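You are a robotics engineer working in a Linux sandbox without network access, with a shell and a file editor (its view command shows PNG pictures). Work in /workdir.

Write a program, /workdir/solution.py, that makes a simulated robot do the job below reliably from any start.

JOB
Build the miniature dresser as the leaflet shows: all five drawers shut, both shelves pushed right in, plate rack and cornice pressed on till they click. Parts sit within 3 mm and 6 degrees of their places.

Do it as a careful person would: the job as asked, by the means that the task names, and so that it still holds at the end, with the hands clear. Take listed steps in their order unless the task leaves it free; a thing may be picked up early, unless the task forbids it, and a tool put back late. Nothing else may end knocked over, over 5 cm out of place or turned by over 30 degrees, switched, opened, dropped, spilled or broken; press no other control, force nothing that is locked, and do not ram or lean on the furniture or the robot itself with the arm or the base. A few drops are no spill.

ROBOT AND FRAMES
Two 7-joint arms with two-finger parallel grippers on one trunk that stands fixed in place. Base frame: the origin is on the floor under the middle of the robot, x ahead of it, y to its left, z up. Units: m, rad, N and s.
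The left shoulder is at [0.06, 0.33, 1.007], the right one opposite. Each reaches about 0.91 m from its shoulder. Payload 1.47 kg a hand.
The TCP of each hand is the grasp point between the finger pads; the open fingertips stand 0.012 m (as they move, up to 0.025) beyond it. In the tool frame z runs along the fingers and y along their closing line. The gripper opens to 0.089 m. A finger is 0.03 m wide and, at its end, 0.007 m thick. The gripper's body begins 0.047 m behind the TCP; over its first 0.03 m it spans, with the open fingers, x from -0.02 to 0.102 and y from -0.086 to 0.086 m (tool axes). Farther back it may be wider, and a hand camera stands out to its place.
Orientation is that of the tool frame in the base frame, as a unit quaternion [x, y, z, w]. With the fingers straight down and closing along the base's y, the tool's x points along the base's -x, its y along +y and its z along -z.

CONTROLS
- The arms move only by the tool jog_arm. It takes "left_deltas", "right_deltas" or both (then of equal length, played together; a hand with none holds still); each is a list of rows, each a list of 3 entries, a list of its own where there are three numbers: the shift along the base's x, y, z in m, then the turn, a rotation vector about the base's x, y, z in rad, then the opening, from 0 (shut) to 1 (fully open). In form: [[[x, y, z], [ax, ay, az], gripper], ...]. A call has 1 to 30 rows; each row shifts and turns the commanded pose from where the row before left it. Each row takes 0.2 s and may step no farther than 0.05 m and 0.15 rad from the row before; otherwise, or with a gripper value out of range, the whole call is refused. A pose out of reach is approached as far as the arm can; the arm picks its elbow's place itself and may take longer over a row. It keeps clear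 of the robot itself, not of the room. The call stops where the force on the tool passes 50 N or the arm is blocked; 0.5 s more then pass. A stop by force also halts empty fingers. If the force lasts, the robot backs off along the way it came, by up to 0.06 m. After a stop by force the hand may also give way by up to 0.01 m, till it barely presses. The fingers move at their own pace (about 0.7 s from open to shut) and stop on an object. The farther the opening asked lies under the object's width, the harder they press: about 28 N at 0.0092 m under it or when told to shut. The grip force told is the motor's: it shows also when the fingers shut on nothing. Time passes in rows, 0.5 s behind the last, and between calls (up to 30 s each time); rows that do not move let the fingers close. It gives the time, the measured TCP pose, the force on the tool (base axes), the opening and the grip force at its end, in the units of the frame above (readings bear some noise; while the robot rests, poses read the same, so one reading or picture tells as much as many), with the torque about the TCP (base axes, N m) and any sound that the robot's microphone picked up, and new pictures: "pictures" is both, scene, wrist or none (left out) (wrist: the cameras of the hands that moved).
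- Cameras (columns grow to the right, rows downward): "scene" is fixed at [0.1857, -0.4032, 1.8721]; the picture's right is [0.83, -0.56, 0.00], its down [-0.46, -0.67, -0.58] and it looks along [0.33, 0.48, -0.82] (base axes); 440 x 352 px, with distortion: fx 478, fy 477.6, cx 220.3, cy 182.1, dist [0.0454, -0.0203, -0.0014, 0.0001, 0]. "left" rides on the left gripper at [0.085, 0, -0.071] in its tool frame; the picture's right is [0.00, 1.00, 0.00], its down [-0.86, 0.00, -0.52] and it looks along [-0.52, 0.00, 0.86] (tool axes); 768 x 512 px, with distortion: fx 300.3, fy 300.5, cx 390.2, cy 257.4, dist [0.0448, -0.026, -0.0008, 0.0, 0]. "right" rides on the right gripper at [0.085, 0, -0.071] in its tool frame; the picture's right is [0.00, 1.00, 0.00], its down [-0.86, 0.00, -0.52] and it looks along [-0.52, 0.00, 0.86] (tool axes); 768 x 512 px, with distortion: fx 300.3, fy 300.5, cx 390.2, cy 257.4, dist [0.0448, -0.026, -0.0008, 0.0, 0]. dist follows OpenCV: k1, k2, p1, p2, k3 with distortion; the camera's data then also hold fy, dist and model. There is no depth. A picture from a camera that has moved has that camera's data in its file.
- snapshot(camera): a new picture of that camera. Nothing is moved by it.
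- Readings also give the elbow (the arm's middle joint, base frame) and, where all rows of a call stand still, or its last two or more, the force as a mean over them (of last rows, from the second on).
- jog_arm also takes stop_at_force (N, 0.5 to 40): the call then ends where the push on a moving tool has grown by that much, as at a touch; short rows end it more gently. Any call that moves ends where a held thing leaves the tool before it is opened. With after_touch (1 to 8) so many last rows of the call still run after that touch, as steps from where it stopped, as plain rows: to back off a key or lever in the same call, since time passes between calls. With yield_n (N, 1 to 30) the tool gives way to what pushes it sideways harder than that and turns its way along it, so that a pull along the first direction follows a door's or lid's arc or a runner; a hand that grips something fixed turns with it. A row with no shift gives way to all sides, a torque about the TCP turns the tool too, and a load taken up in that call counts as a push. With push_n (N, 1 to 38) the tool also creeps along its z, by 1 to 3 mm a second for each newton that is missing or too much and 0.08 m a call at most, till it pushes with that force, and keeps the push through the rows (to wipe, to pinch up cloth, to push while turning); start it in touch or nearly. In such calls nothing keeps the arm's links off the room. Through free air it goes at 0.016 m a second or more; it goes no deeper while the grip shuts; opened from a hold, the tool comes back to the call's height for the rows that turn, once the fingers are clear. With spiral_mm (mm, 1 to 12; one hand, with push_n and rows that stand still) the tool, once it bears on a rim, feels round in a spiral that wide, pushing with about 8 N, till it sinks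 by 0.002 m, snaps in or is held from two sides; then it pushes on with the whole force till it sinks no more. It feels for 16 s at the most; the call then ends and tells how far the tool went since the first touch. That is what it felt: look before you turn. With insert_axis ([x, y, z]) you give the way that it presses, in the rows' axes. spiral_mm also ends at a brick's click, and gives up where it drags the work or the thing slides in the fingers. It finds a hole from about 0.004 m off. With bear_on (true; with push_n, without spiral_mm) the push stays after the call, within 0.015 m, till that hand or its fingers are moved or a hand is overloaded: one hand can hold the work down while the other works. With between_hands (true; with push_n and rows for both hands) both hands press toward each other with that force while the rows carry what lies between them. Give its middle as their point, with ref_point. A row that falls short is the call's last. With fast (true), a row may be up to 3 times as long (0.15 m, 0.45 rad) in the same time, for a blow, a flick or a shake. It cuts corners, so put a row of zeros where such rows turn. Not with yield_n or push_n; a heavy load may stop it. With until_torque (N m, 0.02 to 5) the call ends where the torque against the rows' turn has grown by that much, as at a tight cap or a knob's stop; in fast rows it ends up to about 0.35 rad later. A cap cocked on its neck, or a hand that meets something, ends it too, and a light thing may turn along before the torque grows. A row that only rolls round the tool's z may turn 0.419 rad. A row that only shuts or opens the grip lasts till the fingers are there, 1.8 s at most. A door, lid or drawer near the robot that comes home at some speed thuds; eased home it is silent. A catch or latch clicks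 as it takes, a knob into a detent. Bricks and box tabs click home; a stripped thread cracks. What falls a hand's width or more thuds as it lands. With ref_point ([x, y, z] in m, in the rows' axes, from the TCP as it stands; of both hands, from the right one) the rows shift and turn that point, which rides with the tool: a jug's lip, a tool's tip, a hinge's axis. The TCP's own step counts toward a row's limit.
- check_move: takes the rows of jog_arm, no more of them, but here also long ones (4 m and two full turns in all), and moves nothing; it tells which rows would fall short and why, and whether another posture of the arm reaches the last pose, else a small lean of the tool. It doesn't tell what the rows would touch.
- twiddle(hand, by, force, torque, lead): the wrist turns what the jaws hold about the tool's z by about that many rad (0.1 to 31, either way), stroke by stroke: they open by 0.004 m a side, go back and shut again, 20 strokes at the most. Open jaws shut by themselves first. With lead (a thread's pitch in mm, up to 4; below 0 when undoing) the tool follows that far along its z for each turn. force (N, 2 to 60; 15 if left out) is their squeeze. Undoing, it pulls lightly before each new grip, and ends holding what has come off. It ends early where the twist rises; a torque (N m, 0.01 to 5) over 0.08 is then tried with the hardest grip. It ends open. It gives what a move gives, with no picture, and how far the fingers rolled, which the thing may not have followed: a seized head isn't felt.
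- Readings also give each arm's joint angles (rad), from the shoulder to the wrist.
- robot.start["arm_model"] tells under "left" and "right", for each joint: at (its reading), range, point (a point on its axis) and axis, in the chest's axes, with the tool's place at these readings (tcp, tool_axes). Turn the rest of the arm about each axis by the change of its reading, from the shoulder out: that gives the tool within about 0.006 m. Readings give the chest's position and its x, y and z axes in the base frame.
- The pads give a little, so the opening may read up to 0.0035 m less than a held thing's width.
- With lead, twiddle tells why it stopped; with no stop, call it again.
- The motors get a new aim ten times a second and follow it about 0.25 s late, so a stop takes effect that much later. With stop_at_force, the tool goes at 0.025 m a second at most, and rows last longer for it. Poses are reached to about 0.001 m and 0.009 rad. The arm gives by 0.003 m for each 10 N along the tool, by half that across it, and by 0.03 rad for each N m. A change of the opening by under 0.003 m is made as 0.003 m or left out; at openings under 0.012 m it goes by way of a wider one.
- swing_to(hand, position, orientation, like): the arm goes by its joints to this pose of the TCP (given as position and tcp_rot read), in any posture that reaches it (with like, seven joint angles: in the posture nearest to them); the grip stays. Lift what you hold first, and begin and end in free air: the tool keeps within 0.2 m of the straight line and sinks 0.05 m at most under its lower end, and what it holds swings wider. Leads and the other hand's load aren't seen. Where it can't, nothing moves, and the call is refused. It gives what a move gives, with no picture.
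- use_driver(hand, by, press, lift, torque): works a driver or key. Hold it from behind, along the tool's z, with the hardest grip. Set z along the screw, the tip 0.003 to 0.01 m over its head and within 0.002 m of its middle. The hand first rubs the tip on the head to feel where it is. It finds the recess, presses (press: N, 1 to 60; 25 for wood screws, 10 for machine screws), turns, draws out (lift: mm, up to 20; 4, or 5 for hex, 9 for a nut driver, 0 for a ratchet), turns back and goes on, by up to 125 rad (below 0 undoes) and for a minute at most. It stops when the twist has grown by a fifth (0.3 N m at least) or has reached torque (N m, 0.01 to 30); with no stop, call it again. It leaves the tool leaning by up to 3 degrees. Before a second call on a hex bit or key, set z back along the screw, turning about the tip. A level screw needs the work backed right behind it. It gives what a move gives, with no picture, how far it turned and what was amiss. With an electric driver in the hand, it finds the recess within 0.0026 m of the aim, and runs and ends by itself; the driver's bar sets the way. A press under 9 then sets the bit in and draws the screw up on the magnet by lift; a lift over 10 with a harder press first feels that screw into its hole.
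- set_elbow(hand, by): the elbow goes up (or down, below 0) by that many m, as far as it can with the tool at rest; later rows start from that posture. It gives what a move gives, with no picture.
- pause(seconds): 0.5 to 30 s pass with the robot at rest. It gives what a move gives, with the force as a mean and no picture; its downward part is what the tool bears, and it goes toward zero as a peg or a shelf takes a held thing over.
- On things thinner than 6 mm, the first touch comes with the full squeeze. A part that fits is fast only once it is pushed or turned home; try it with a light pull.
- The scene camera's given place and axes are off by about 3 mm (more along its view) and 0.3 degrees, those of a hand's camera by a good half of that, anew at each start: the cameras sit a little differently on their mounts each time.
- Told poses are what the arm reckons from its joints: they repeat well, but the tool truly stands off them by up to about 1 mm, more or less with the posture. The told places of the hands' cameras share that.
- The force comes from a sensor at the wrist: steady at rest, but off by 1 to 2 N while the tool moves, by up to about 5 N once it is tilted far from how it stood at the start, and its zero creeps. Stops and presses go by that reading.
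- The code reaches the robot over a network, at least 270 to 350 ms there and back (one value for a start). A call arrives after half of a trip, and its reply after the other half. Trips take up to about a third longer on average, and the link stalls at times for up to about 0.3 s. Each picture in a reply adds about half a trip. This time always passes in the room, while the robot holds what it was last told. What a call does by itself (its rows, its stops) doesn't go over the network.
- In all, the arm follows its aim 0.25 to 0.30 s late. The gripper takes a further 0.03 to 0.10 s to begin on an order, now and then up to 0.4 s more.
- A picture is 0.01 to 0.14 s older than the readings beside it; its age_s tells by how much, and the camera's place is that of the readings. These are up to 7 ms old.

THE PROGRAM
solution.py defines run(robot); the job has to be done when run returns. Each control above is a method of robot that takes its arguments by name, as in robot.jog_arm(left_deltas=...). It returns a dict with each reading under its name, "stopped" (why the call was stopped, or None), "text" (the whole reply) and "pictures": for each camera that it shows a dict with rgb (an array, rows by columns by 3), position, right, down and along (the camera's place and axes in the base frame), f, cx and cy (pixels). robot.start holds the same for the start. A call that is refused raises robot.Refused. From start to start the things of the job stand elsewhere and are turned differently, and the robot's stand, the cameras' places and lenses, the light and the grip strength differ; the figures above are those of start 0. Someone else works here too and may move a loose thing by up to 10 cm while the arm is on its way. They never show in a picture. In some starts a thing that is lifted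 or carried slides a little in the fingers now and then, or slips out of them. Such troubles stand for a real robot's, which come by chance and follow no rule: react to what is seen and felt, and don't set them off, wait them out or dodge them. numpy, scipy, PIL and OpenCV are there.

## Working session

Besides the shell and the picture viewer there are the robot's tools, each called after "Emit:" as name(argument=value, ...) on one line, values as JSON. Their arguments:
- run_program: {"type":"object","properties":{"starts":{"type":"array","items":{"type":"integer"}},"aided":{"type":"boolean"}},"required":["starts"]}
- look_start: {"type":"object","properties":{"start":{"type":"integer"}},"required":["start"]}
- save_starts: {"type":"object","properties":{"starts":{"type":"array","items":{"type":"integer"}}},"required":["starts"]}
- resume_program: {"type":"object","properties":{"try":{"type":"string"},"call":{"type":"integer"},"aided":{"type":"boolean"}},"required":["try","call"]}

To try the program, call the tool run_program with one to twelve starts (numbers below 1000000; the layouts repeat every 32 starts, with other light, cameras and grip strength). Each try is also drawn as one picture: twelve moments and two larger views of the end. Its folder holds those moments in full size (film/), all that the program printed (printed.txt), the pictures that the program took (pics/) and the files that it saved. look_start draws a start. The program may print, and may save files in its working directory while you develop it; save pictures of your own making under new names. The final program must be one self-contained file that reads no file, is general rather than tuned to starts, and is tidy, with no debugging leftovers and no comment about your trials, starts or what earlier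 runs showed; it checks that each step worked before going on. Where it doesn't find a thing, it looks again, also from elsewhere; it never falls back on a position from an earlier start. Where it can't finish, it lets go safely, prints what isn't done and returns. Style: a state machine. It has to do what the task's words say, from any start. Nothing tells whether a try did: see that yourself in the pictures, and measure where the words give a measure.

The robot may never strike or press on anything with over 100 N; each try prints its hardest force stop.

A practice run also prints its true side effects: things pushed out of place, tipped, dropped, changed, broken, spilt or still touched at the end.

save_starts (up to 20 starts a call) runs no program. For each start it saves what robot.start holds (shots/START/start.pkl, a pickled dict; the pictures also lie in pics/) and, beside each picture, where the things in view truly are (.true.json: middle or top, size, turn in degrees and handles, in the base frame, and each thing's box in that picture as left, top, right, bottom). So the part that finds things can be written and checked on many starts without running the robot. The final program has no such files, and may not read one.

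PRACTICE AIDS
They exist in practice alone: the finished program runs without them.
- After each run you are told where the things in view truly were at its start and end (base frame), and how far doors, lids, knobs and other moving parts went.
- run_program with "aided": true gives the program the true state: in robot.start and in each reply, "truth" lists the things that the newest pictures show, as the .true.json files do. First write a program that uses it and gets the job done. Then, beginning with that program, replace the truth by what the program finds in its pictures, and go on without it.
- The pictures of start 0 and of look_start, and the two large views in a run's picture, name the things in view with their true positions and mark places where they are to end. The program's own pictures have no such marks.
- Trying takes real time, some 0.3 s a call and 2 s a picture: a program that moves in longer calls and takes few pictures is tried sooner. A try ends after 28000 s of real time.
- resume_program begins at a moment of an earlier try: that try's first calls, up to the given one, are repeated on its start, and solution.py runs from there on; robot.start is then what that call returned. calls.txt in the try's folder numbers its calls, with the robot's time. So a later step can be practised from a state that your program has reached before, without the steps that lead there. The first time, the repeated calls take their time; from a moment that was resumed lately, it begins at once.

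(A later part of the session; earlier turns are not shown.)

```bash
cd /workdir; mkdir -p dev; cat > dev/tab.py <<'E'
import json,glob,pickle
for s in range(34):
    seen={}
    for c in ['right','left','scene']:
        try: t=json.load(open(f'shots/{s}/pics/000_{c}.true.json'))
        except: continue
        for o in t['things']:
            seen[(o['name'],tuple(o['centre']))]=o
    st=pickle.load(open(f'shots/{s}/start.pkl','rb'))
    print('START',s,st['left_position'],st['right_position'],st['chest position'])
    for k in sorted(seen):
        o=seen[k]
        if 'dresser' in o['name'] or 'rack' in o['name']:
            print('   ',o['name'],o['centre'],o['size'],o['yaw'],o['tilt'],o['foot_top_z'], {a:b for a,b in o.items() if a not in ('name','centre','size','yaw','tilt','foot_top_z','box')} or '')
E
python3 dev/tab.py | head -200
```

```text
START 0 [0.4245, 0.2549, 1.0814] [0.3813, -0.0886, 1.0912] [0.0001, -0.0001, 1.0071]
    dresser base [0.668, 0.123, 0.765] [0.136, 0.051, 0.07] 61.0 0 [0.73, 0.8] 
    dresser cornice [0.52, 0.06, 0.739] [0.14, 0.034, 0.019] 96.0 0 [0.73, 0.749] 
    dresser shelf [0.601, -0.065, 0.748] [0.121, 0.024, 0.011] -90.0 0 [0.743, 0.754] 
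    dresser shelf [0.659, -0.065, 0.748] [0.121, 0.024, 0.011] -90.0 0 [0.743, 0.754] 
    plate rack [0.74, -0.065, 0.787] [0.128, 0.028, 0.102] -90.0 0 [0.736, 0.838] 
    small dresser drawer [0.601, 0.485, 0.738] [0.037, 0.049, 0.016] 13.0 0 [0.73, 0.746] 
    small dresser drawer [0.709, 0.286, 0.738] [0.037, 0.049, 0.016] -167.0 0 [0.73, 0.746] 
    small dresser drawer [0.729, 0.359, 0.738] [0.037, 0.049, 0.016] 89.0 0 [0.73, 0.746] 
    wide dresser drawer [0.586, 0.257, 0.743] [0.058, 0.049, 0.026] 56.0 0 [0.73, 0.756] 
    wide dresser drawer [0.605, 0.362, 0.743] [0.058, 0.049, 0.026] -33.0 0 [0.73, 0.756] 
START 1 [0.3666, 0.1378, 1.0769] [0.4344, -0.1608, 1.035] [0.0, 0.0, 1.007]
    dresser base [0.571, -0.049, 0.765] [0.136, 0.051, 0.07] 175.0 0 [0.73, 0.8] 
    dresser cornice [0.568, 0.051, 0.739] [0.14, 0.034, 0.019] -174.0 0 [0.73, 0.749] 
    dresser shelf [0.601, -0.165, 0.748] [0.121, 0.024, 0.011] -90.0 0 [0.743, 0.754] 
    dresser shelf [0.659, -0.165, 0.748] [0.121, 0.024, 0.011] -90.0 0 [0.743, 0.754] 
    plate rack [0.729, -0.092, 0.748] [0.128, 0.028, 0.102] -76.0 88 [0.73, 0.765] 
    small dresser drawer [0.649, 0.223, 0.738] [0.037, 0.049, 0.016] 142.0 0 [0.73, 0.746] 
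    small dresser drawer [0.656, 0.344, 0.738] [0.037, 0.049, 0.016] -143.0 0 [0.73, 0.746] 
    small dresser drawer [0.708, 0.071, 0.738] [0.037, 0.049, 0.016] 110.0 0 [0.73, 0.746] 
    wide dresser drawer [0.55, 0.236, 0.743] [0.058, 0.049, 0.026] 159.0 0 [0.73, 0.756] 
    wide dresser drawer [0.569, 0.141, 0.743] [0.058, 0.049, 0.026] 114.0 0 [0.73, 0.756] 
START 2 [0.4104, 0.2142, 1.0945] [0.4423, -0.1362, 1.0292] [0.0, -0.0, 1.0071]
    dresser base [0.676, 0.045, 0.765] [0.136, 0.051, 0.07] 6.0 0 [0.73, 0.8] 
    dresser cornice [0.551, -0.099, 0.739] [0.14, 0.034, 0.019] -92.0 0 [0.73, 0.749] 
    dresser shelf [0.601, -0.165, 0.748] [0.121, 0.024, 0.011] -90.0 0 [0.743, 0.754] 
    dresser shelf [0.659, -0.165, 0.748] [0.121, 0.024, 0.011] -90.0 0 [0.743, 0.754] 
    plate rack [0.74, -0.165, 0.787] [0.128, 0.028, 0.102] -90.0 0 [0.736, 0.838] 
    small dresser drawer [0.672, 0.231, 0.738] [0.037, 0.049, 0.016] 153.0 0 [0.73, 0.746] 
    small dresser drawer [0.679, 0.34, 0.738] [0.037, 0.049, 0.016] -92.0 0 [0.73, 0.746] 
    small dresser drawer [0.728, 0.154, 0.738] [0.037, 0.049, 0.016] 4.0 0 [0.73, 0.746] 
    wide dresser drawer [0.588, 0.329, 0.743] [0.058, 0.049, 0.026] -88.0 0 [0.73, 0.756] 
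    wide dresser drawer [0.6, 0.147, 0.743] [0.058, 0.049, 0.026] -109.0 0 [0.73, 0.756] 
START 3 [0.4932, 0.4165, 1.0538] [0.456, -0.083, 1.0282] [-0.0001, -0.0001, 1.0069]
    dresser base [0.686, 0.096, 0.765] [0.136, 0.051, 0.07] 136.0 0 [0.73, 0.8] 
    dresser cornice [0.593, -0.064, 0.739] [0.14, 0.034, 0.019] -98.0 0 [0.73, 0.749] 
    dresser shelf [0.655, -0.065, 0.748] [0.121, 0.024, 0.011] -87.0 0 [0.743, 0.754] 
    dresser shelf [0.709, -0.065, 0.748] [0.121, 0.024, 0.011] -90.0 0 [0.743, 0.754] 
    plate rack [0.79, -0.065, 0.787] [0.128, 0.028, 0.102] -90.0 0 [0.736, 0.838] 
    small dresser drawer [0.648, 0.215, 0.738] [0.037, 0.049, 0.016] -84.0 0 [0.73, 0.746] 
    small dresser drawer [0.673, 0.351, 0.738] [0.037, 0.049, 0.016] -35.0 0 [0.73, 0.746] 
    small dresser drawer [0.776, 0.375, 0.738] [0.037, 0.049, 0.016] -119.0 0 [0.73, 0.746] 
    wide dresser drawer [0.594, 0.296, 0.743] [0.058, 0.049, 0.026] -67.0 0 [0.73, 0.756] 
    wide dresser drawer [0.649, 0.457, 0.743] [0.058, 0.049, 0.026] 178.0 0 [0.73, 0.756] 
START 4 [0.359, 0.1563, 1.1032] [0.4396, -0.1444, 1.0456] [0.0001, -0.0, 1.007]
    dresser base [0.591, 0.026, 0.765] [0.136, 0.051, 0.07] 10.0 0 [0.73, 0.8] 
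    dresser cornice [0.52, -0.161, 0.739] [0.14, 0.034, 0.019] 109.0 0 [0.73, 0.749] 
    dresser shelf [0.601, -0.165, 0.748] [0.121, 0.024, 0.011] -90.0 0 [0.743, 0.754] 
    dresser shelf [0.659, -0.165, 0.748] [0.121, 0.024, 0.011] -90.0 0 [0.743, 0.754] 
    plate rack [0.754, -0.166, 0.764] [0.128, 0.028, 0.102] -45.0 70 [0.733, 0.795] 
    small dresser drawer [0.604, 0.139, 0.738] [0.037, 0.049, 0.016] 122.0 0 [0.73, 0.746] 
    small dresser drawer [0.683, 0.349, 0.738] [0.037, 0.049, 0.016] 70.0 0 [0.73, 0.746] 
    small dresser drawer [0.694, 0.221, 0.738] [0.037, 0.049, 0.016] 14.0 0 [0.73, 0.746] 
    wide dresser drawer [0.559, 0.317, 0.743] [0.058, 0.049, 0.026] 32.0 0 [0.73, 0.756] 
    wide dresser drawer [0.598, 0.22, 0.743] [0.058, 0.049, 0.026] -105.0 0 [0.73, 0.756] 
START 5 [0.4328, 0.2513, 1.0188] [0.4341, -0.1592, 1.0161] [-0.0, -0.0, 1.0071]
    dresser base [0.583, 0.04, 0.765] [0.136, 0.051, 0.07] 158.0 0 [0.73, 0.8] 
    dresser cornice [0.533, -0.122, 0.739] [0.14, 0.034, 0.019] -99.0 0 [0.73, 0.749] 
    dresser shelf [0.598, -0.115, 0.748] [0.121, 0.024, 0.011] -90.0 0 [0.743, 0.754] 
    dresser shelf [0.659, -0.115, 0.748] [0.121, 0.024, 0.011] -90.0 0 [0.743, 0.754] 
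    plate rack [0.729, -0.173, 0.747] [0.128, 0.028, 0.102] 92.0 90 [0.73, 0.763] 
    small dresser drawer [0.67, 0.291, 0.738] [0.037, 0.049, 0.016] -29.0 0 [0.73, 0.746] 
    small dresser drawer [0.672, 0.383, 0.738] [0.037, 0.049, 0.016] -108.0 0 [0.73, 0.746] 
    small dresser drawer [0.677, 0.215, 0.738] [0.037, 0.049, 0.016] -67.0 0 [0.73, 0.746] 
    wide dresser drawer [0.553, 0.341, 0.743] [0.058, 0.049, 0.026] 50.0 0 [0.73, 0.756] 
    wide dresser drawer [0.589, 0.164, 0.743] [0.058, 0.049, 0.026] -76.0 0 [0.73, 0.756] 
START 6 [0.3511, 0.1739, 1.1022] [0.3673, -0.1351, 1.0786] [0.0001, 0.0, 1.007]
    dresser base [0.617, 0.058, 0.765] [0.136, 0.051, 0.07] -122.0 0 [0.73, 0.8] 
    dresser cornice [0.553, -0.125, 0.739] [0.14, 0.034, 0.019] -92.0 0 [0.73, 0.749] 
    dresser shelf [0.601, -0.115, 0.748] [0.121, 0.024, 0.011] -90.0 0 [0.743, 0.754] 
    dresser shelf [0.659, -0.115, 0.748] [0.121, 0.024, 0.011] -90.0 0 [0.743, 0.754] 
    plate rack [0.732, -0.169, 0.747] [0.128, 0.028, 0.102] 85.0 90 [0.73, 0.763] 
    small dresser drawer [0.669, 0.313, 0.738] [0.037, 0.049, 0.016] -57.0 0 [0.73, 0.746] 
    small dresser drawer [0.705, 0.42, 0.738] [0.037, 0.049, 0.016] -92.0 0 [0.73, 0.746] 
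    small dresser drawer [0.725, 0.151, 0.738] [0.037, 0.049, 0.016] -155.0 0 [0.73, 0.746] 
    wide dresser drawer [0.555, 0.205, 0.743] [0.058, 0.049, 0.026] -122.0 0 [0.73, 0.756] 
    wide dresser drawer [0.577, 0.341, 0.743] [0.058, 0.049, 0.026] -96.0 0 [0.73, 0.756] 
START 7 [0.4061, 0.2221, 1.0971] [0.364, -0.143, 1.1012] [0.0001, 0.0, 1.007]
    dresser base [0.633, 0.059, 0.765] [0.136, 0.051, 0.07] 138.0 0 [0.73, 0.8] 
    dresser cornice [0.573, -0.112, 0.739] [0.14, 0.034, 0.019] 95.0 0 [0.73, 0.749] 
    dresser shelf [0.651, -0.115, 0.748] [0.121, 0.024, 0.011] -90.0 0 [0.743, 0.754] 
    dresser shelf [0.698, -0.115, 0.748] [0.121, 0.024, 0.011] -87.0 0 [0.743, 0.754] 
    plate rack [0.833, -0.184, 0.747] [0.128, 0.028, 0.102] 176.0 89 [0.73, 0.765] 
    small dresser drawer [0.743, 0.143, 0.738] [0.037, 0.049, 0.016] -81.0 0 [0.73, 0.746] 
    small dresser drawer [0.753, 0.244, 0.738] [0.037, 0.049, 0.016] -75.0 0 [0.73, 0.746] 
    small dresser drawer [0.755, 0.353, 0.738] [0.037, 0.049, 0.016] -54.0 0 [0.73, 0.746] 
    wide dresser drawer [0.596, 0.346, 0.743] [0.058, 0.049, 0.026] 16.0 0 [0.73, 0.756] 
    wide dresser drawer [0.642, 0.191, 0.743] [0.058, 0.049, 0.026] -162.0 0 [0.73, 0.756] 
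START 8 [0.5011, 0.3433, 1.0561] [0.3847, -0.0733, 1.0964] [0.0, -0.0, 1.0069]
    dresser base [0.664, 0.06, 0.765] [0.136, 0.051, 0.07] 133.0 0 [0.73, 0.8] 
    dresser cornice [0.525, -0.026, 0.739] [0.14, 0.034, 0.019] -92.0 0 [0.73, 0.749] 
    dresser shelf [0.601, -0.115, 0.748] [0.121, 0.024, 0.011] -90.0 0 [0.743, 0.754] 
    dresser shelf [0.659, -0.115, 0.748] [0.121, 0.024, 0.011] -90.0 0 [0.743, 0.754] 
    plate rack [0.837, -0.114, 0.746] [0.128, 0.028, 0.102] 13.0 90 [0.73, 0.761] 
    small dresser drawer [0.638, 0.187, 0.738] [0.037, 0.049, 0.016] 1.0 0 [0.73, 0.746] 
    small dresser drawer [0.686, 0.292, 0.738] [0.037, 0.049, 0.016] -95.0 0 [0.73, 0.746] 
    small dresser drawer [0.697, 0.364, 0.738] [0.037, 0.049, 0.016] 11.0 0 [0.73, 0.746] 
    wide dresser drawer [0.556, 0.245, 0.743] [0.058, 0.049, 0.026] -32.0 0 [0.73, 0.756] 
    wide dresser drawer [0.615, 0.417, 0.743] [0.058, 0.049, 0.026] -148.0 0 [0.73, 0.756] 
START 9 [0.4289, 0.1749, 1.0114] [0.4324, -0.1647, 1.0266] [0.0002, -0.0001, 1.007]
    dresser base [0.662, 0.032, 0.765] [0.136, 0.051, 0.07] 22.0 0 [0.73, 0.8] 
    dresser cornice [0.578, -0.132, 0.739] [0.14, 0.034, 0.019] -115.0 0 [0.73, 0.749] 
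    dresser shelf [0.651, -0.165, 0.748] [0.121, 0.024, 0.011] -90.0 0 [0.743, 0.754] 
    dresser shelf [0.709, -0.165, 0.748] [0.121, 0.024, 0.011] -90.0 0 [0.743, 0.754] 
    plate rack [0.79, -0.165, 0.787] [0.128, 0.028, 0.102] -90.0 0 [0.736, 0.838] 
    small dresser drawer [0.64, 0.271, 0.738] [0.037, 0.049, 0.016] -149.0 0 [0.73, 0.746] 
    small dresser drawer [0.749, 0.199, 0.738] [0.037, 0.049, 0.016] 110.0 0 [0.73, 0.746] 
    small dresser drawer [0.763, 0.125, 0.738] [0.037, 0.049, 0.016] -111.0 0 [0.73, 0.746] 
    wide dresser drawer [0.636, 0.377, 0.743] [0.058, 0.049, 0.026] -109.0 0 [0.73, 0.756] 
    wide dresser drawer [0.637, 0.152, 0.743] [0.058, 0.049, 0.026] 129.0 0 [0.73, 0.756] 
START 10 [0.3586, 0.1578, 1.0983] [0.3773, -0.1039, 1.0924] [-0.0, 0.0001, 1.007]
    dresser base [0.573, 0.029, 0.765] [0.136, 0.051, 0.07] -20.0 0 [0.73, 0.8] 
    dresser cornice [0.524, -0.166, 0.739] [0.14, 0.034, 0.019] -100.0 0 [0.73, 0.749] 
    dresser shelf [0.601, -0.115, 0.748] [0.121, 0.024, 0.011] -90.0 0 [0.743, 0.754] 
    dresser shelf [0.656, -0.117, 0.748] [0.121, 0.024, 0.011] -95.0 0 [0.743, 0.754] 
    plate rack [0.893, -0.172, 0.744] [0.128, 0.028, 0.102] -61.0 90 [0.73, 0.758] 
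    small dresser drawer [0.664, 0.3, 0.738] [0.037, 0.049, 0.016] 7.0 0 [0.73, 0.746] 
    small dresser drawer [0.668, 0.173, 0.738] [0.037, 0.049, 0.016] -30.0 0 [0.73, 0.746] 
    small dresser drawer [0.787, 0.402, 0.738] [0.037, 0.049, 0.016] 3.0 0 [0.73, 0.746] 
    wide dresser drawer [0.548, 0.173, 0.743] [0.058, 0.049, 0.026] 93.0 0 [0.73, 0.756] 
    wide dresser drawer [0.557, 0.287, 0.743] [0.058, 0.049, 0.026] -5.0 0 [0.73, 0.756] 
START 11 [0.3723, 0.4043, 1.1154] [0.3875, -0.0555, 1.0871] [-0.0, 0.0001, 1.007]
    dresser base [0.758, 0.485, 0.765] [0.136, 0.051, 0.07] -167.0 0 [0.73, 0.8] 
    dresser cornice [0.529, -0.146, 0.739] [0.14, 0.034, 0.019] -89.0 0 [0.73, 0.749] 
    dresser shelf [0.601, -0.065, 0.748] [0.121, 0.024, 0.011] -90.0 0 [0.743, 0.754] 
    dresser shelf [0.644, -0.063, 0.748] [0.121, 0.024, 0.011] -89.0 0 [0.743, 0.754] 
    plate rack [0.829, -0.066, 0.747] [0.128, 0.028, 0.102] 36.0 94 [0.73, 0.765] 
    small dresser drawer [0.57, 0.22, 0.738] [0.037, 0.049, 0.016] 93.0 0 [0.73, 0.746] 
    small dresser drawer [0.648, 0.353, 0.738] [0.037, 0.049, 0.016] -90.0 0 [0.73, 0.746] 
    small dresser drawer [0.718, 0.318, 0.738] [0.037, 0.049, 0.016] -40.0 0 [0.73, 0.746] 
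    wide dresser drawer [0.568, 0.309, 0.743] [0.058, 0.049, 0.026] -27.0 0 [0.73, 0.756] 
    wide dresser drawer [0.654, 0.104, 0.743] [0.058, 0.049, 0.026] 107.0 0 [0.73, 0.756] 
START 12 [0.3858, 0.2563, 1.0744] [0.4409, -0.1413, 1.0444] [-0.0001, -0.0001, 1.007]
    dresser base [0.591, 0.084, 0.765] [0.136, 0.051, 0.07] 148.0 0 [0.73, 0.8] 
    dresser cornice [0.522, -0.149, 0.739] [0.14, 0.034, 0.019] -91.0 0 [0.73, 0.749] 
    dresser shelf [0.601, -0.115, 0.748] [0.121, 0.024, 0.011] -90.0 0 [0.743, 0.754] 
    dresser shelf [0.659, -0.115, 0.748] [0.121, 0.024, 0.011] -90.0 0 [0.743, 0.754] 
    plate rack [0.74, -0.115, 0.787] [0.128, 0.028, 0.102] -90.0 0 [0.736, 0.838] 
    small dresser drawer [0.628, 0.198, 0.738] [0.037, 0.049, 0.016] 169.0 0 [0.73, 0.746] 
    small dresser drawer [0.681, 0.375, 0.738] [0.037, 0.049, 0.016] 84.0 0 [0.73, 0.746] 
    small dresser drawer [0.705, 0.289, 0.738] [0.037, 0.049, 0.016] -159.0 0 [0.73, 0.746] 
    wide dresser drawer [0.551, 0.199, 0.743] [0.058, 0.049, 0.026] -125.0 0 [0.73, 0.756] 
    wide dresser drawer [0.566, 0.393, 0.743] [0.058, 0.049, 0.026] -50.0 0 [0.73, 0.756] 
START 13 [0.3898, 0.2494, 1.1005] [0.3816, -0.0873, 1.1046] [-0.0, 0.0, 1.0069]
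    dresser base [0.664, -0.011, 0.765] [0.136, 0.051, 0.07] -72.0 0 [0.73, 0.8] 
    dresser cornice [0.573, -0.03, 0.739] [0.14, 0.034, 0.019] 85.0 0 [0.73, 0.749] 
    dresser shelf [0.659, -0.167, 0.748] [0.121, 0.024, 0.011] -92.0 0 [0.743, 0.754] 
    dresser shelf [0.709, -0.165, 0.748] [0.121, 0.024, 0.011] -90.0 0 [0.743, 0.754] 
    plate rack [0.78, 0.039, 0.744] [0.128, 0.028, 0.102] -91.0 90 [0.73, 0.758] 
    small dresser drawer [0.684, 0.166, 0.738] [0.037, 0.049, 0.016] 11.0 0 [0.73, 0.746] 
    small dresser drawer [0.749, 0.223, 0.738] [0.037, 0.049, 0.016] 179.0 0 [0.73, 0.746] 
    small dresser drawer [0.77, 0.392, 0.738] [0.037, 0.049, 0.016] -86.0 0 [0.73, 0.746] 
    wide dresser drawer [0.616, 0.263, 0.743] [0.058, 0.049, 0.026] 157.0 0 [0.73, 0.756] 
    wide dresser drawer [0.618, 0.126, 0.743] [0.058, 0.049, 0.026] -93.0 0 [0.73, 0.756] 
START 14 [0.3955, 0.2403, 1.0978] [0.4455, -0.1261, 1.0396] [-0.0002, 0.0, 1.007]
    dresser base [0.7, 0.115, 0.765] [0.136, 0.051, 0.07] -172.0 0 [0.73, 0.8] 
    dresser cornice [0.566, 0.031, 0.739] [0.14, 0.034, 0.019] -91.0 0 [0.73, 0.749] 
    dresser shelf [0.643, -0.065, 0.748] [0.121, 0.024, 0.011] -87.0 0 [0.743, 0.754] 
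    dresser shelf [0.709, -0.065, 0.748] [0.121, 0.024, 0.011] -90.0 0 [0.743, 0.754] 
    plate rack [0.79, -0.065, 0.787] [0.128, 0.028, 0.102] -90.0 0 [0.736, 0.838] 
    small dresser drawer [0.685, 0.449, 0.738] [0.037, 0.049, 0.016] -95.0 0 [0.73, 0.746] 
    small dresser drawer [0.7, 0.362, 0.738] [0.037, 0.049, 0.016] -84.0 0 [0.73, 0.746] 
    small dresser drawer [0.756, 0.267, 0.738] [0.037, 0.049, 0.016] -133.0 0 [0.73, 0.746] 
    wide dresser drawer [0.595, 0.411, 0.743] [0.058, 0.049, 0.026] -55.0 0 [0.73, 0.756] 
    wide dresser drawer [0.665, 0.251, 0.743] [0.058, 0.049, 0.026] 33.0 0 [0.73, 0.756] 
START 15 [0.3979, 0.2353, 1.1064] [0.3829, -0.0817, 1.0613] [-0.0001, 0.0001, 1.0071]
    dresser base [0.679, 0.037, 0.765] [0.136, 0.051, 0.07] -119.0 0 [0.73, 0.8] 
    dresser cornice [0.524, -0.095, 0.739] [0.14, 0.034, 0.019] 86.0 0 [0.73, 0.749] 
    dresser shelf [0.601, -0.115, 0.748] [0.121, 0.024, 0.011] -90.0 0 [0.743, 0.754] 
    dresser shelf [0.659, -0.115, 0.748] [0.121, 0.024, 0.011] -90.0 0 [0.743, 0.754] 
    plate rack [0.731, -0.132, 0.75] [0.128, 0.028, 0.102] 96.0 92 [0.734, 0.766] 
    small dresser drawer [0.561, 0.075, 0.738] [0.037, 0.049, 0.016] -79.0 0 [0.73, 0.746] 
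    small dresser drawer [0.623, 0.267, 0.738] [0.037, 0.049, 0.016] 55.0 0 [0.73, 0.746] 
    small dresser drawer [0.736, 0.293, 0.738] [0.037, 0.049, 0.016] -167.0 0 [0.73, 0.746] 
    wide dresser drawer [0.539, 0.182, 0.743] [0.058, 0.049, 0.026] 87.0 0 [0.73, 0.756] 
    wide dresser drawer [0.564, 0.411, 0.743] [0.058, 0.049, 0.026] 95.0 0 [0.73, 0.756] 
START 16 [0.3579, 0.1595, 1.0873] [0.4349, -0.1589, 1.0384] [0.0, 0.0, 1.0071]
    dresser base [0.694, -0.017, 0.765] [0.136, 0.051, 0.07] 52.0 0 [0.73, 0.8] 
    dresser cornice [0.538, -0.044, 0.739] [0.14, 0.034, 0.019] -91.0 0 [0.73, 0.749] 
    dresser shelf [0.601, -0.165, 0.748] [0.121, 0.024, 0.011] -90.0 0 [0.743, 0.754] 
    dresser shelf [0.659, -0.165, 0.748] [0.121, 0.024, 0.011] -90.0 0 [0.743, 0.754] 
    plate rack [0.74, -0.165, 0.787] [0.128, 0.028, 0.102] -90.0 0 [0.736, 0.838] 
    small dresser drawer [0.692, 0.186, 0.738] [0.037, 0.049, 0.016] 122.0 0 [0.73, 0.746] 
    small dresser drawer [0.706, 0.096, 0.738] [0.037, 0.049, 0.016] 176.0 0 [0.73, 0.746] 
    small dresser drawer [0.721, 0.284, 0.738] [0.037, 0.049, 0.016] 66.0 0 [0.73, 0.746] 
    wide dresser drawer [0.596, 0.106, 0.743] [0.058, 0.049, 0.026] 41.0 0 [0.73, 0.756] 
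    wide dresser drawer [0.629, 0.384, 0.743] [0.058, 0.049, 0.026] -1.0 0 [0.73, 0.756] 
START 17 [0.3699, 0.278, 1.0974] [0.4497, -0.1085, 1.0537] [-0.0002, -0.0001, 1.0069]
    dresser base [0.696, 0.14, 0.765] [0.136, 0.051, 0.07] 12.0 0 [0.73, 0.8] 
    dresser cornice [0.594, -0.098, 0.739] [0.14, 0.034, 0.019] -82.0 0 [0.73, 0.749] 
    dresser shelf [0.651, -0.065, 0.748] [0.121, 0.024, 0.011] -90.0 0 [0.743, 0.754] 
    dresser shelf [0.697, -0.066, 0.748] [0.121, 0.024, 0.011] -91.0 0 [0.743, 0.754] 
    plate rack [0.826, -0.119, 0.747] [0.128, 0.028, 0.102] 29.0 90 [0.73, 0.763] 
    small dresser drawer [0.712, 0.241, 0.738] [0.037, 0.049, 0.016] -130.0 0 [0.73, 0.746] 
    small dresser drawer [0.746, 0.365, 0.738] [0.037, 0.049, 0.016] -114.0 0 [0.73, 0.746] 
    small dresser drawer [0.852, 0.442, 0.738] [0.037, 0.049, 0.016] 48.0 0 [0.73, 0.746] 
    wide dresser drawer [0.597, 0.27, 0.743] [0.058, 0.049, 0.026] 103.0 0 [0.73, 0.756] 
    wide dresser drawer [0.635, 0.404, 0.743] [0.058, 0.049, 0.026] 98.0 0 [0.73, 0.756] 
START 18 [0.4069, 0.2208, 1.0781] [0.4423, -0.1363, 1.0453] [0.0, -0.0001, 1.007]
    dresser base [0.679, 0.099, 0.765] [0.136, 0.051, 0.07] 6.0 0 [0.73, 0.8] 
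```

```bash
cd /workdir; python3 dev/tab.py | tail -n +199 | cut -c1-110
```

```text
START 18 [0.4069, 0.2208, 1.0781] [0.4423, -0.1363, 1.0453] [0.0, -0.0001, 1.007]
    dresser base [0.679, 0.099, 0.765] [0.136, 0.051, 0.07] 6.0 0 [0.73, 0.8] 
    dresser cornice [0.524, -0.045, 0.739] [0.14, 0.034, 0.019] -83.0 0 [0.73, 0.749] 
    dresser shelf [0.599, -0.062, 0.748] [0.121, 0.024, 0.011] -89.0 0 [0.743, 0.754] 
    dresser shelf [0.659, -0.065, 0.748] [0.121, 0.024, 0.011] -90.0 0 [0.743, 0.754] 
    plate rack [0.766, -0.117, 0.744] [0.128, 0.028, 0.102] -9.0 90 [0.73, 0.758] 
    small dresser drawer [0.642, 0.302, 0.738] [0.037, 0.049, 0.016] -84.0 0 [0.73, 0.746] 
    small dresser drawer [0.655, 0.389, 0.738] [0.037, 0.049, 0.016] 27.0 0 [0.73, 0.746] 
    small dresser drawer [0.713, 0.294, 0.738] [0.037, 0.049, 0.016] -143.0 0 [0.73, 0.746] 
    wide dresser drawer [0.566, 0.316, 0.743] [0.058, 0.049, 0.026] 7.0 0 [0.73, 0.756] 
    wide dresser drawer [0.65, 0.21, 0.743] [0.058, 0.049, 0.026] -19.0 0 [0.73, 0.756] 
START 19 [0.4878, 0.3402, 1.0143] [0.3726, -0.1219, 1.11] [0.0001, 0.0002, 1.0071]
    dresser base [0.521, 0.025, 0.765] [0.136, 0.051, 0.07] -83.0 0 [0.73, 0.8] 
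    dresser cornice [0.523, -0.207, 0.739] [0.14, 0.034, 0.019] 67.0 0 [0.73, 0.749] 
    dresser shelf [0.612, -0.166, 0.748] [0.121, 0.024, 0.011] -88.0 0 [0.743, 0.754] 
    dresser shelf [0.659, -0.165, 0.748] [0.121, 0.024, 0.011] -90.0 0 [0.743, 0.754] 
    plate rack [0.697, 0.033, 0.744] [0.128, 0.028, 0.102] 116.0 90 [0.73, 0.758] 
    small dresser drawer [0.624, 0.161, 0.738] [0.037, 0.049, 0.016] 88.0 0 [0.73, 0.746] 
    small dresser drawer [0.637, 0.234, 0.738] [0.037, 0.049, 0.016] 125.0 0 [0.73, 0.746] 
    small dresser drawer [0.715, 0.366, 0.738] [0.037, 0.049, 0.016] -18.0 0 [0.73, 0.746] 
    wide dresser drawer [0.541, 0.153, 0.743] [0.058, 0.049, 0.026] 24.0 0 [0.73, 0.756] 
    wide dresser drawer [0.544, 0.244, 0.743] [0.058, 0.049, 0.026] 121.0 0 [0.73, 0.756] 
START 20 [0.4645, 0.3428, 1.0118] [0.4381, -0.1479, 1.036] [0.0001, 0.0, 1.0068]
    dresser base [0.666, 0.107, 0.765] [0.136, 0.051, 0.07] 34.0 0 [0.73, 0.8] 
    dresser cornice [0.54, -0.101, 0.739] [0.14, 0.034, 0.019] -77.0 0 [0.73, 0.749] 
    dresser shelf [0.601, -0.115, 0.748] [0.121, 0.024, 0.011] -90.0 0 [0.743, 0.754] 
    dresser shelf [0.659, -0.115, 0.748] [0.121, 0.024, 0.011] -90.0 0 [0.743, 0.754] 
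    plate rack [0.74, -0.115, 0.787] [0.128, 0.028, 0.102] -90.0 0 [0.736, 0.838] 
    small dresser drawer [0.626, 0.262, 0.738] [0.037, 0.049, 0.016] -27.0 0 [0.73, 0.746] 
    small dresser drawer [0.716, 0.302, 0.738] [0.037, 0.049, 0.016] -80.0 0 [0.73, 0.746] 
    small dresser drawer [0.726, 0.384, 0.738] [0.037, 0.049, 0.016] -76.0 0 [0.73, 0.746] 
    wide dresser drawer [0.532, 0.215, 0.743] [0.058, 0.049, 0.026] -73.0 0 [0.73, 0.756] 
    wide dresser drawer [0.601, 0.367, 0.743] [0.058, 0.049, 0.026] -106.0 0 [0.73, 0.756] 
START 21 [0.4228, 0.3367, 1.0279] [0.4628, -0.0017, 1.0907] [-0.0001, 0.0001, 1.0071]
    dresser base [0.601, 0.229, 0.765] [0.136, 0.051, 0.07] -9.0 0 [0.73, 0.8] 
    dresser cornice [0.586, 0.062, 0.739] [0.14, 0.034, 0.019] 105.0 0 [0.73, 0.749] 
    dresser shelf [0.651, -0.015, 0.748] [0.121, 0.024, 0.011] -90.0 0 [0.743, 0.754] 
    dresser shelf [0.697, -0.014, 0.748] [0.121, 0.024, 0.011] -88.0 0 [0.743, 0.754] 
    plate rack [0.798, -0.079, 0.748] [0.128, 0.028, 0.102] 162.0 88 [0.73, 0.765] 
    small dresser drawer [0.738, 0.518, 0.738] [0.037, 0.049, 0.016] 22.0 0 [0.73, 0.746] 
    small dresser drawer [0.743, 0.185, 0.738] [0.037, 0.049, 0.016] 79.0 0 [0.73, 0.746] 
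    small dresser drawer [0.772, 0.414, 0.738] [0.037, 0.049, 0.016] -105.0 0 [0.73, 0.746] 
    wide dresser drawer [0.607, 0.326, 0.743] [0.058, 0.049, 0.026] -114.0 0 [0.73, 0.756] 
    wide dresser drawer [0.625, 0.465, 0.743] [0.058, 0.049, 0.026] 54.0 0 [0.73, 0.756] 
START 22 [0.4086, 0.2175, 1.0963] [0.3733, -0.118, 1.0938] [0.0002, 0.0, 1.007]
    dresser base [0.647, 0.04, 0.765] [0.136, 0.051, 0.07] 11.0 0 [0.73, 0.8] 
    dresser cornice [0.529, 0.017, 0.739] [0.14, 0.034, 0.019] -79.0 0 [0.73, 0.749] 
    dresser shelf [0.601, -0.115, 0.748] [0.121, 0.024, 0.011] -90.0 0 [0.743, 0.754] 
    dresser shelf [0.659, -0.115, 0.748] [0.121, 0.024, 0.011] -90.0 0 [0.743, 0.754] 
    plate rack [0.784, -0.187, 0.747] [0.128, 0.028, 0.102] 10.0 90 [0.73, 0.763] 
    small dresser drawer [0.618, 0.26, 0.738] [0.037, 0.049, 0.016] -107.0 0 [0.73, 0.746] 
    small dresser drawer [0.723, 0.146, 0.738] [0.037, 0.049, 0.016] 88.0 0 [0.73, 0.746] 
    small dresser drawer [0.81, 0.38, 0.738] [0.037, 0.049, 0.016] 83.0 0 [0.73, 0.746] 
    wide dresser drawer [0.621, 0.137, 0.743] [0.058, 0.049, 0.026] 21.0 0 [0.73, 0.756] 
    wide dresser drawer [0.631, 0.378, 0.743] [0.058, 0.049, 0.026] -117.0 0 [0.73, 0.756] 
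START 23 [0.4355, 0.1561, 1.0256] [0.3643, -0.1436, 1.0879] [-0.0001, 0.0001, 1.007]
    dresser base [0.7, -0.012, 0.765] [0.136, 0.051, 0.07] -93.0 0 [0.73, 0.8] 
    dresser cornice [0.552, 0.004, 0.739] [0.14, 0.034, 0.019] 174.0 0 [0.73, 0.749] 
    dresser shelf [0.596, -0.165, 0.748] [0.121, 0.024, 0.011] -97.0 0 [0.743, 0.754] 
    dresser shelf [0.659, -0.165, 0.748] [0.121, 0.024, 0.011] -90.0 0 [0.743, 0.754] 
    plate rack [0.712, -0.248, 0.749] [0.128, 0.028, 0.102] -147.0 90 [0.735, 0.763] 
    small dresser drawer [0.58, 0.277, 0.738] [0.037, 0.049, 0.016] 31.0 0 [0.73, 0.746] 
    small dresser drawer [0.629, 0.07, 0.738] [0.037, 0.049, 0.016] -92.0 0 [0.73, 0.746] 
    small dresser drawer [0.69, 0.24, 0.738] [0.037, 0.049, 0.016] -97.0 0 [0.73, 0.746] 
    wide dresser drawer [0.545, 0.197, 0.743] [0.058, 0.049, 0.026] 104.0 0 [0.73, 0.756] 
    wide dresser drawer [0.549, 0.092, 0.743] [0.058, 0.049, 0.026] -166.0 0 [0.73, 0.756] 
START 24 [0.409, 0.2165, 1.0555] [0.379, -0.0964, 1.073] [0.0001, 0.0, 1.0071]
    dresser base [0.629, 0.048, 0.765] [0.136, 0.051, 0.07] 90.0 0 [0.73, 0.8] 
    dresser cornice [0.54, -0.018, 0.739] [0.14, 0.034, 0.019] -101.0 0 [0.73, 0.749] 
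    dresser shelf [0.601, -0.115, 0.748] [0.121, 0.024, 0.011] -90.0 0 [0.743, 0.754] 
    dresser shelf [0.659, -0.115, 0.748] [0.121, 0.024, 0.011] -90.0 0 [0.743, 0.754] 
    plate rack [0.75, -0.154, 0.748] [0.128, 0.028, 0.102] 156.0 89 [0.73, 0.766] 
    small dresser drawer [0.694, 0.283, 0.738] [0.037, 0.049, 0.016] -176.0 0 [0.73, 0.746] 
    small dresser drawer [0.695, 0.41, 0.738] [0.037, 0.049, 0.016] 134.0 0 [0.73, 0.746] 
    small dresser drawer [0.699, 0.166, 0.738] [0.037, 0.049, 0.016] -73.0 0 [0.73, 0.746] 
    wide dresser drawer [0.584, 0.32, 0.743] [0.058, 0.049, 0.026] -89.0 0 [0.73, 0.756] 
    wide dresser drawer [0.595, 0.222, 0.743] [0.058, 0.049, 0.026] 20.0 0 [0.73, 0.756] 
START 25 [0.4148, 0.2055, 1.0466] [0.3685, -0.1343, 1.0914] [-0.0001, 0.0001, 1.0069]
    dresser base [0.575, 0.095, 0.765] [0.136, 0.051, 0.07] -173.0 0 [0.73, 0.8] 
    dresser cornice [0.546, -0.03, 0.739] [0.14, 0.034, 0.019] 91.0 0 [0.73, 0.749] 
    dresser shelf [0.596, -0.114, 0.748] [0.121, 0.024, 0.011] -92.0 0 [0.743, 0.754] 
    dresser shelf [0.659, -0.115, 0.748] [0.121, 0.024, 0.011] -90.0 0 [0.743, 0.754] 
    plate rack [0.762, -0.177, 0.747] [0.128, 0.028, 0.102] 82.0 90 [0.73, 0.763] 
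    small dresser drawer [0.628, 0.207, 0.738] [0.037, 0.049, 0.016] 69.0 0 [0.73, 0.746] 
    small dresser drawer [0.711, 0.219, 0.738] [0.037, 0.049, 0.016] 140.0 0 [0.73, 0.746] 
    small dresser drawer [0.718, 0.377, 0.738] [0.037, 0.049, 0.016] -138.0 0 [0.73, 0.746] 
    wide dresser drawer [0.548, 0.297, 0.743] [0.058, 0.049, 0.026] -37.0 0 [0.73, 0.756] 
    wide dresser drawer [0.715, 0.116, 0.743] [0.058, 0.049, 0.026] 157.0 0 [0.73, 0.756] 
START 26 [0.4166, 0.2016, 1.0219] [0.424, -0.1857, 1.0737] [0.0001, -0.0001, 1.0069]
    dresser base [0.567, 0.05, 0.765] [0.136, 0.051, 0.07] 164.0 0 [0.73, 0.8] 
    dresser cornice [0.516, -0.139, 0.739] [0.14, 0.034, 0.019] 104.0 0 [0.73, 0.749] 
    dresser shelf [0.601, -0.115, 0.748] [0.121, 0.024, 0.011] -90.0 0 [0.743, 0.754] 
    dresser shelf [0.651, -0.117, 0.748] [0.121, 0.024, 0.011] -90.0 0 [0.743, 0.754] 
    plate rack [0.769, -0.142, 0.747] [0.128, 0.028, 0.102] 151.0 89 [0.73, 0.764] 
    small dresser drawer [0.567, 0.143, 0.738] [0.037, 0.049, 0.016] 122.0 0 [0.73, 0.746] 
    small dresser drawer [0.678, 0.238, 0.738] [0.037, 0.049, 0.016] -112.0 0 [0.73, 0.746] 
    small dresser drawer [0.738, 0.425, 0.738] [0.037, 0.049, 0.016] -33.0 0 [0.73, 0.746] 
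    wide dresser drawer [0.559, 0.324, 0.743] [0.058, 0.049, 0.026] -19.0 0 [0.73, 0.756] 
    wide dresser drawer [0.595, 0.232, 0.743] [0.058, 0.049, 0.026] 79.0 0 [0.73, 0.756] 
START 27 [0.4177, 0.2002, 1.0974] [0.3867, -0.5615, 1.0615] [-0.0, 0.0, 1.0068]
    dresser base [0.651, 0.075, 0.765] [0.136, 0.051, 0.07] 174.0 0 [0.73, 0.8] 
    dresser cornice [0.585, -0.103, 0.739] [0.14, 0.034, 0.019] 95.0 0 [0.73, 0.749] 
    dresser shelf [0.651, -0.116, 0.748] [0.121, 0.024, 0.011] -90.0 0 [0.743, 0.754] 
    dresser shelf [0.705, -0.116, 0.748] [0.121, 0.024, 0.011] -88.0 0 [0.743, 0.754] 
    plate rack [0.79, -0.115, 0.787] [0.128, 0.028, 0.102] -90.0 0 [0.736, 0.838] 
    small dresser drawer [0.715, 0.237, 0.738] [0.037, 0.049, 0.016] -74.0 0 [0.73, 0.746] 
    small dresser drawer [0.731, 0.446, 0.738] [0.037, 0.049, 0.016] 162.0 0 [0.73, 0.746] 
    small dresser drawer [0.753, 0.326, 0.738] [0.037, 0.049, 0.016] -19.0 0 [0.73, 0.746] 
    wide dresser drawer [0.592, 0.31, 0.743] [0.058, 0.049, 0.026] -121.0 0 [0.73, 0.756] 
    wide dresser drawer [0.635, 0.179, 0.743] [0.058, 0.049, 0.026] -70.0 0 [0.73, 0.756] 
START 28 [0.3553, 0.1648, 1.1014] [0.421, -0.192, 1.0627] [0.0001, -0.0, 1.0071]
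    dresser base [0.669, -0.003, 0.765] [0.136, 0.051, 0.07] -178.0 0 [0.73, 0.8] 
    dresser cornice [0.53, -0.14, 0.739] [0.14, 0.034, 0.019] -95.0 0 [0.73, 0.749] 
    dresser shelf [0.588, -0.163, 0.748] [0.121, 0.024, 0.011] -88.0 0 [0.743, 0.754] 
    dresser shelf [0.654, -0.168, 0.748] [0.121, 0.024, 0.011] -90.0 0 [0.743, 0.754] 
    plate rack [0.808, -0.222, 0.747] [0.128, 0.028, 0.102] -80.0 87 [0.73, 0.764] 
    small dresser drawer [0.617, 0.177, 0.738] [0.037, 0.049, 0.016] 22.0 0 [0.73, 0.746] 
    small dresser drawer [0.702, 0.304, 0.738] [0.037, 0.049, 0.016] -94.0 0 [0.73, 0.746] 
    small dresser drawer [0.722, 0.229, 0.738] [0.037, 0.049, 0.016] -85.0 0 [0.73, 0.746] 
    wide dresser drawer [0.55, 0.051, 0.743] [0.058, 0.049, 0.026] -119.0 0 [0.73, 0.756] 
    wide dresser drawer [0.597, 0.266, 0.743] [0.058, 0.049, 0.026] 37.0 0 [0.73, 0.756] 
START 29 [0.404, 0.226, 1.0808] [0.4467, -0.1208, 1.0179] [-0.0001, -0.0001, 1.007]
    dresser base [0.612, 0.031, 0.765] [0.136, 0.051, 0.07] -25.0 0 [0.73, 0.8] 
    dresser cornice [0.518, -0.14, 0.739] [0.14, 0.034, 0.019] -101.0 0 [0.73, 0.749] 
    dresser shelf [0.601, -0.165, 0.748] [0.121, 0.024, 0.011] -90.0 0 [0.743, 0.754] 
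    dresser shelf [0.651, -0.166, 0.748] [0.121, 0.024, 0.011] -98.0 0 [0.743, 0.754] 
    plate rack [0.752, -0.229, 0.748] [0.128, 0.028, 0.102] 158.0 88 [0.73, 0.765] 
    small dresser drawer [0.57, 0.259, 0.738] [0.037, 0.049, 0.016] -93.0 0 [0.73, 0.746] 
    small dresser drawer [0.647, 0.139, 0.738] [0.037, 0.049, 0.016] -163.0 0 [0.73, 0.746] 
    small dresser drawer [0.681, 0.242, 0.738] [0.037, 0.049, 0.016] -86.0 0 [0.73, 0.746] 
    wide dresser drawer [0.548, 0.145, 0.743] [0.058, 0.049, 0.026] -107.0 0 [0.73, 0.756] 
    wide dresser drawer [0.591, 0.35, 0.743] [0.058, 0.049, 0.026] 176.0 0 [0.73, 0.756] 
START 30 [0.4183, 0.1979, 1.0779] [0.4429, -0.1347, 1.0071] [-0.0001, -0.0001, 1.0071]
    dresser base [0.629, -0.004, 0.765] [0.136, 0.051, 0.07] 61.0 0 [0.73, 0.8] 
    dresser cornice [0.524, -0.152, 0.739] [0.14, 0.034, 0.019] -93.0 0 [0.73, 0.749] 
    dresser shelf [0.594, -0.165, 0.748] [0.121, 0.024, 0.011] -94.0 0 [0.743, 0.754] 
    dresser shelf [0.659, -0.165, 0.748] [0.121, 0.024, 0.011] -90.0 0 [0.743, 0.754] 
    plate rack [0.737, -0.009, 0.781] [0.128, 0.028, 0.102] -101.0 0 [0.73, 0.832] 
    small dresser drawer [0.696, 0.329, 0.738] [0.037, 0.049, 0.016] -13.0 0 [0.73, 0.746] 
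    small dresser drawer [0.705, 0.139, 0.738] [0.037, 0.049, 0.016] 174.0 0 [0.73, 0.746] 
    small dresser drawer [0.712, 0.211, 0.738] [0.037, 0.049, 0.016] -77.0 0 [0.73, 0.746] 
    wide dresser drawer [0.563, 0.163, 0.743] [0.058, 0.049, 0.026] -77.0 0 [0.73, 0.756] 
    wide dresser drawer [0.566, 0.266, 0.743] [0.058, 0.049, 0.026] 168.0 0 [0.73, 0.756] 
START 31 [0.4221, 0.1907, 1.0296] [0.4457, -0.1248, 1.0456] [0.0002, -0.0001, 1.0069]
    dresser base [0.659, -0.004, 0.765] [0.136, 0.051, 0.07] -74.0 0 [0.73, 0.8] 
    dresser cornice [0.577, -0.24, 0.739] [0.14, 0.034, 0.019] -77.0 0 [0.73, 0.749] 
    dresser shelf [0.651, -0.165, 0.748] [0.121, 0.024, 0.011] -90.0 0 [0.743, 0.754] 
    dresser shelf [0.709, -0.165, 0.748] [0.121, 0.024, 0.011] -90.0 0 [0.743, 0.754] 
    plate rack [0.865, -0.232, 0.747] [0.128, 0.028, 0.102] -108.0 87 [0.73, 0.763] 
    small dresser drawer [0.725, 0.149, 0.738] [0.037, 0.049, 0.016] 71.0 0 [0.73, 0.746] 
    small dresser drawer [0.728, 0.28, 0.738] [0.037, 0.049, 0.016] 179.0 0 [0.73, 0.746] 
    small dresser drawer [0.731, 0.359, 0.738] [0.037, 0.049, 0.016] 53.0 0 [0.73, 0.746] 
    wide dresser drawer [0.642, 0.17, 0.743] [0.058, 0.049, 0.026] 86.0 0 [0.73, 0.756] 
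    wide dresser drawer [0.645, 0.295, 0.743] [0.058, 0.049, 0.026] -85.0 0 [0.73, 0.756] 
START 32 [0.3772, 0.268, 1.0834] [0.3889, -0.0455, 1.0998] [-0.0, 0.0001, 1.007]
    dresser base [0.668, 0.123, 0.765] [0.136, 0.051, 0.07] 61.0 0 [0.73, 0.8] 
    dresser cornice [0.52, 0.06, 0.739] [0.14, 0.034, 0.019] 96.0 0 [0.73, 0.749] 
    dresser shelf [0.601, -0.065, 0.748] [0.121, 0.024, 0.011] -90.0 0 [0.743, 0.754] 
    dresser shelf [0.659, -0.065, 0.748] [0.121, 0.024, 0.011] -90.0 0 [0.743, 0.754] 
    plate rack [0.74, -0.065, 0.787] [0.128, 0.028, 0.102] -90.0 0 [0.736, 0.838] 
    small dresser drawer [0.601, 0.485, 0.738] [0.037, 0.049, 0.016] 13.0 0 [0.73, 0.746] 
    small dresser drawer [0.709, 0.286, 0.738] [0.037, 0.049, 0.016] -167.0 0 [0.73, 0.746] 
    small dresser drawer [0.729, 0.359, 0.738] [0.037, 0.049, 0.016] 89.0 0 [0.73, 0.746] 
    wide dresser drawer [0.586, 0.257, 0.743] [0.058, 0.049, 0.026] 56.0 0 [0.73, 0.756] 
    wide dresser drawer [0.605, 0.362, 0.743] [0.058, 0.049, 0.026] -33.0 0 [0.73, 0.756] 
START 33 [0.4376, 0.2201, 1.0229] [0.4145, -0.2058, 1.0868] [-0.0, 0.0, 1.007]
    dresser base [0.571, -0.049, 0.765] [0.136, 0.051, 0.07] 175.0 0 [0.73, 0.8] 
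    dresser cornice [0.568, 0.051, 0.739] [0.14, 0.034, 0.019] -174.0 0 [0.73, 0.749] 
    dresser shelf [0.601, -0.165, 0.748] [0.121, 0.024, 0.011] -90.0 0 [0.743, 0.754] 
    dresser shelf [0.659, -0.165, 0.748] [0.121, 0.024, 0.011] -90.0 0 [0.743, 0.754] 
    plate rack [0.729, -0.092, 0.748] [0.128, 0.028, 0.102] -76.0 88 [0.73, 0.765] 
    small dresser drawer [0.649, 0.223, 0.738] [0.037, 0.049, 0.016] 142.0 0 [0.73, 0.746] 
    small dresser drawer [0.656, 0.344, 0.738] [0.037, 0.049, 0.016] -143.0 0 [0.73, 0.746] 
    small dresser drawer [0.708, 0.071, 0.738] [0.037, 0.049, 0.016] 110.0 0 [0.73, 0.746] 
    wide dresser drawer [0.55, 0.236, 0.743] [0.058, 0.049, 0.026] 159.0 0 [0.73, 0.756] 
    wide dresser drawer [0.569, 0.141, 0.743] [0.058, 0.049, 0.026] 114.0 0 [0.73, 0.756] 
```

```bash
cd /workdir; mkdir -p dev/v; python3 -c "
import pickle,numpy as np,cv2
for g in range(4):
    ims=[]
    for s in range(g*8,g*8+8):
        st=pickle.load(open(f'shots/{s}/start.pkl','rb'))
        im=st['pictures']['right']['rgb'][170:440].copy()
        cv2.putText(im,str(s),(5,25),0,0.8,(255,255,0),2)
        ims.append(im)
    m=np.vstack([np.hstack(ims[i:i+2]) for i in range(0,8,2)])
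    cv2.imwrite(f'dev/v/m{g}.png',m[...,::-1])
"
```

```text
(no output)
```

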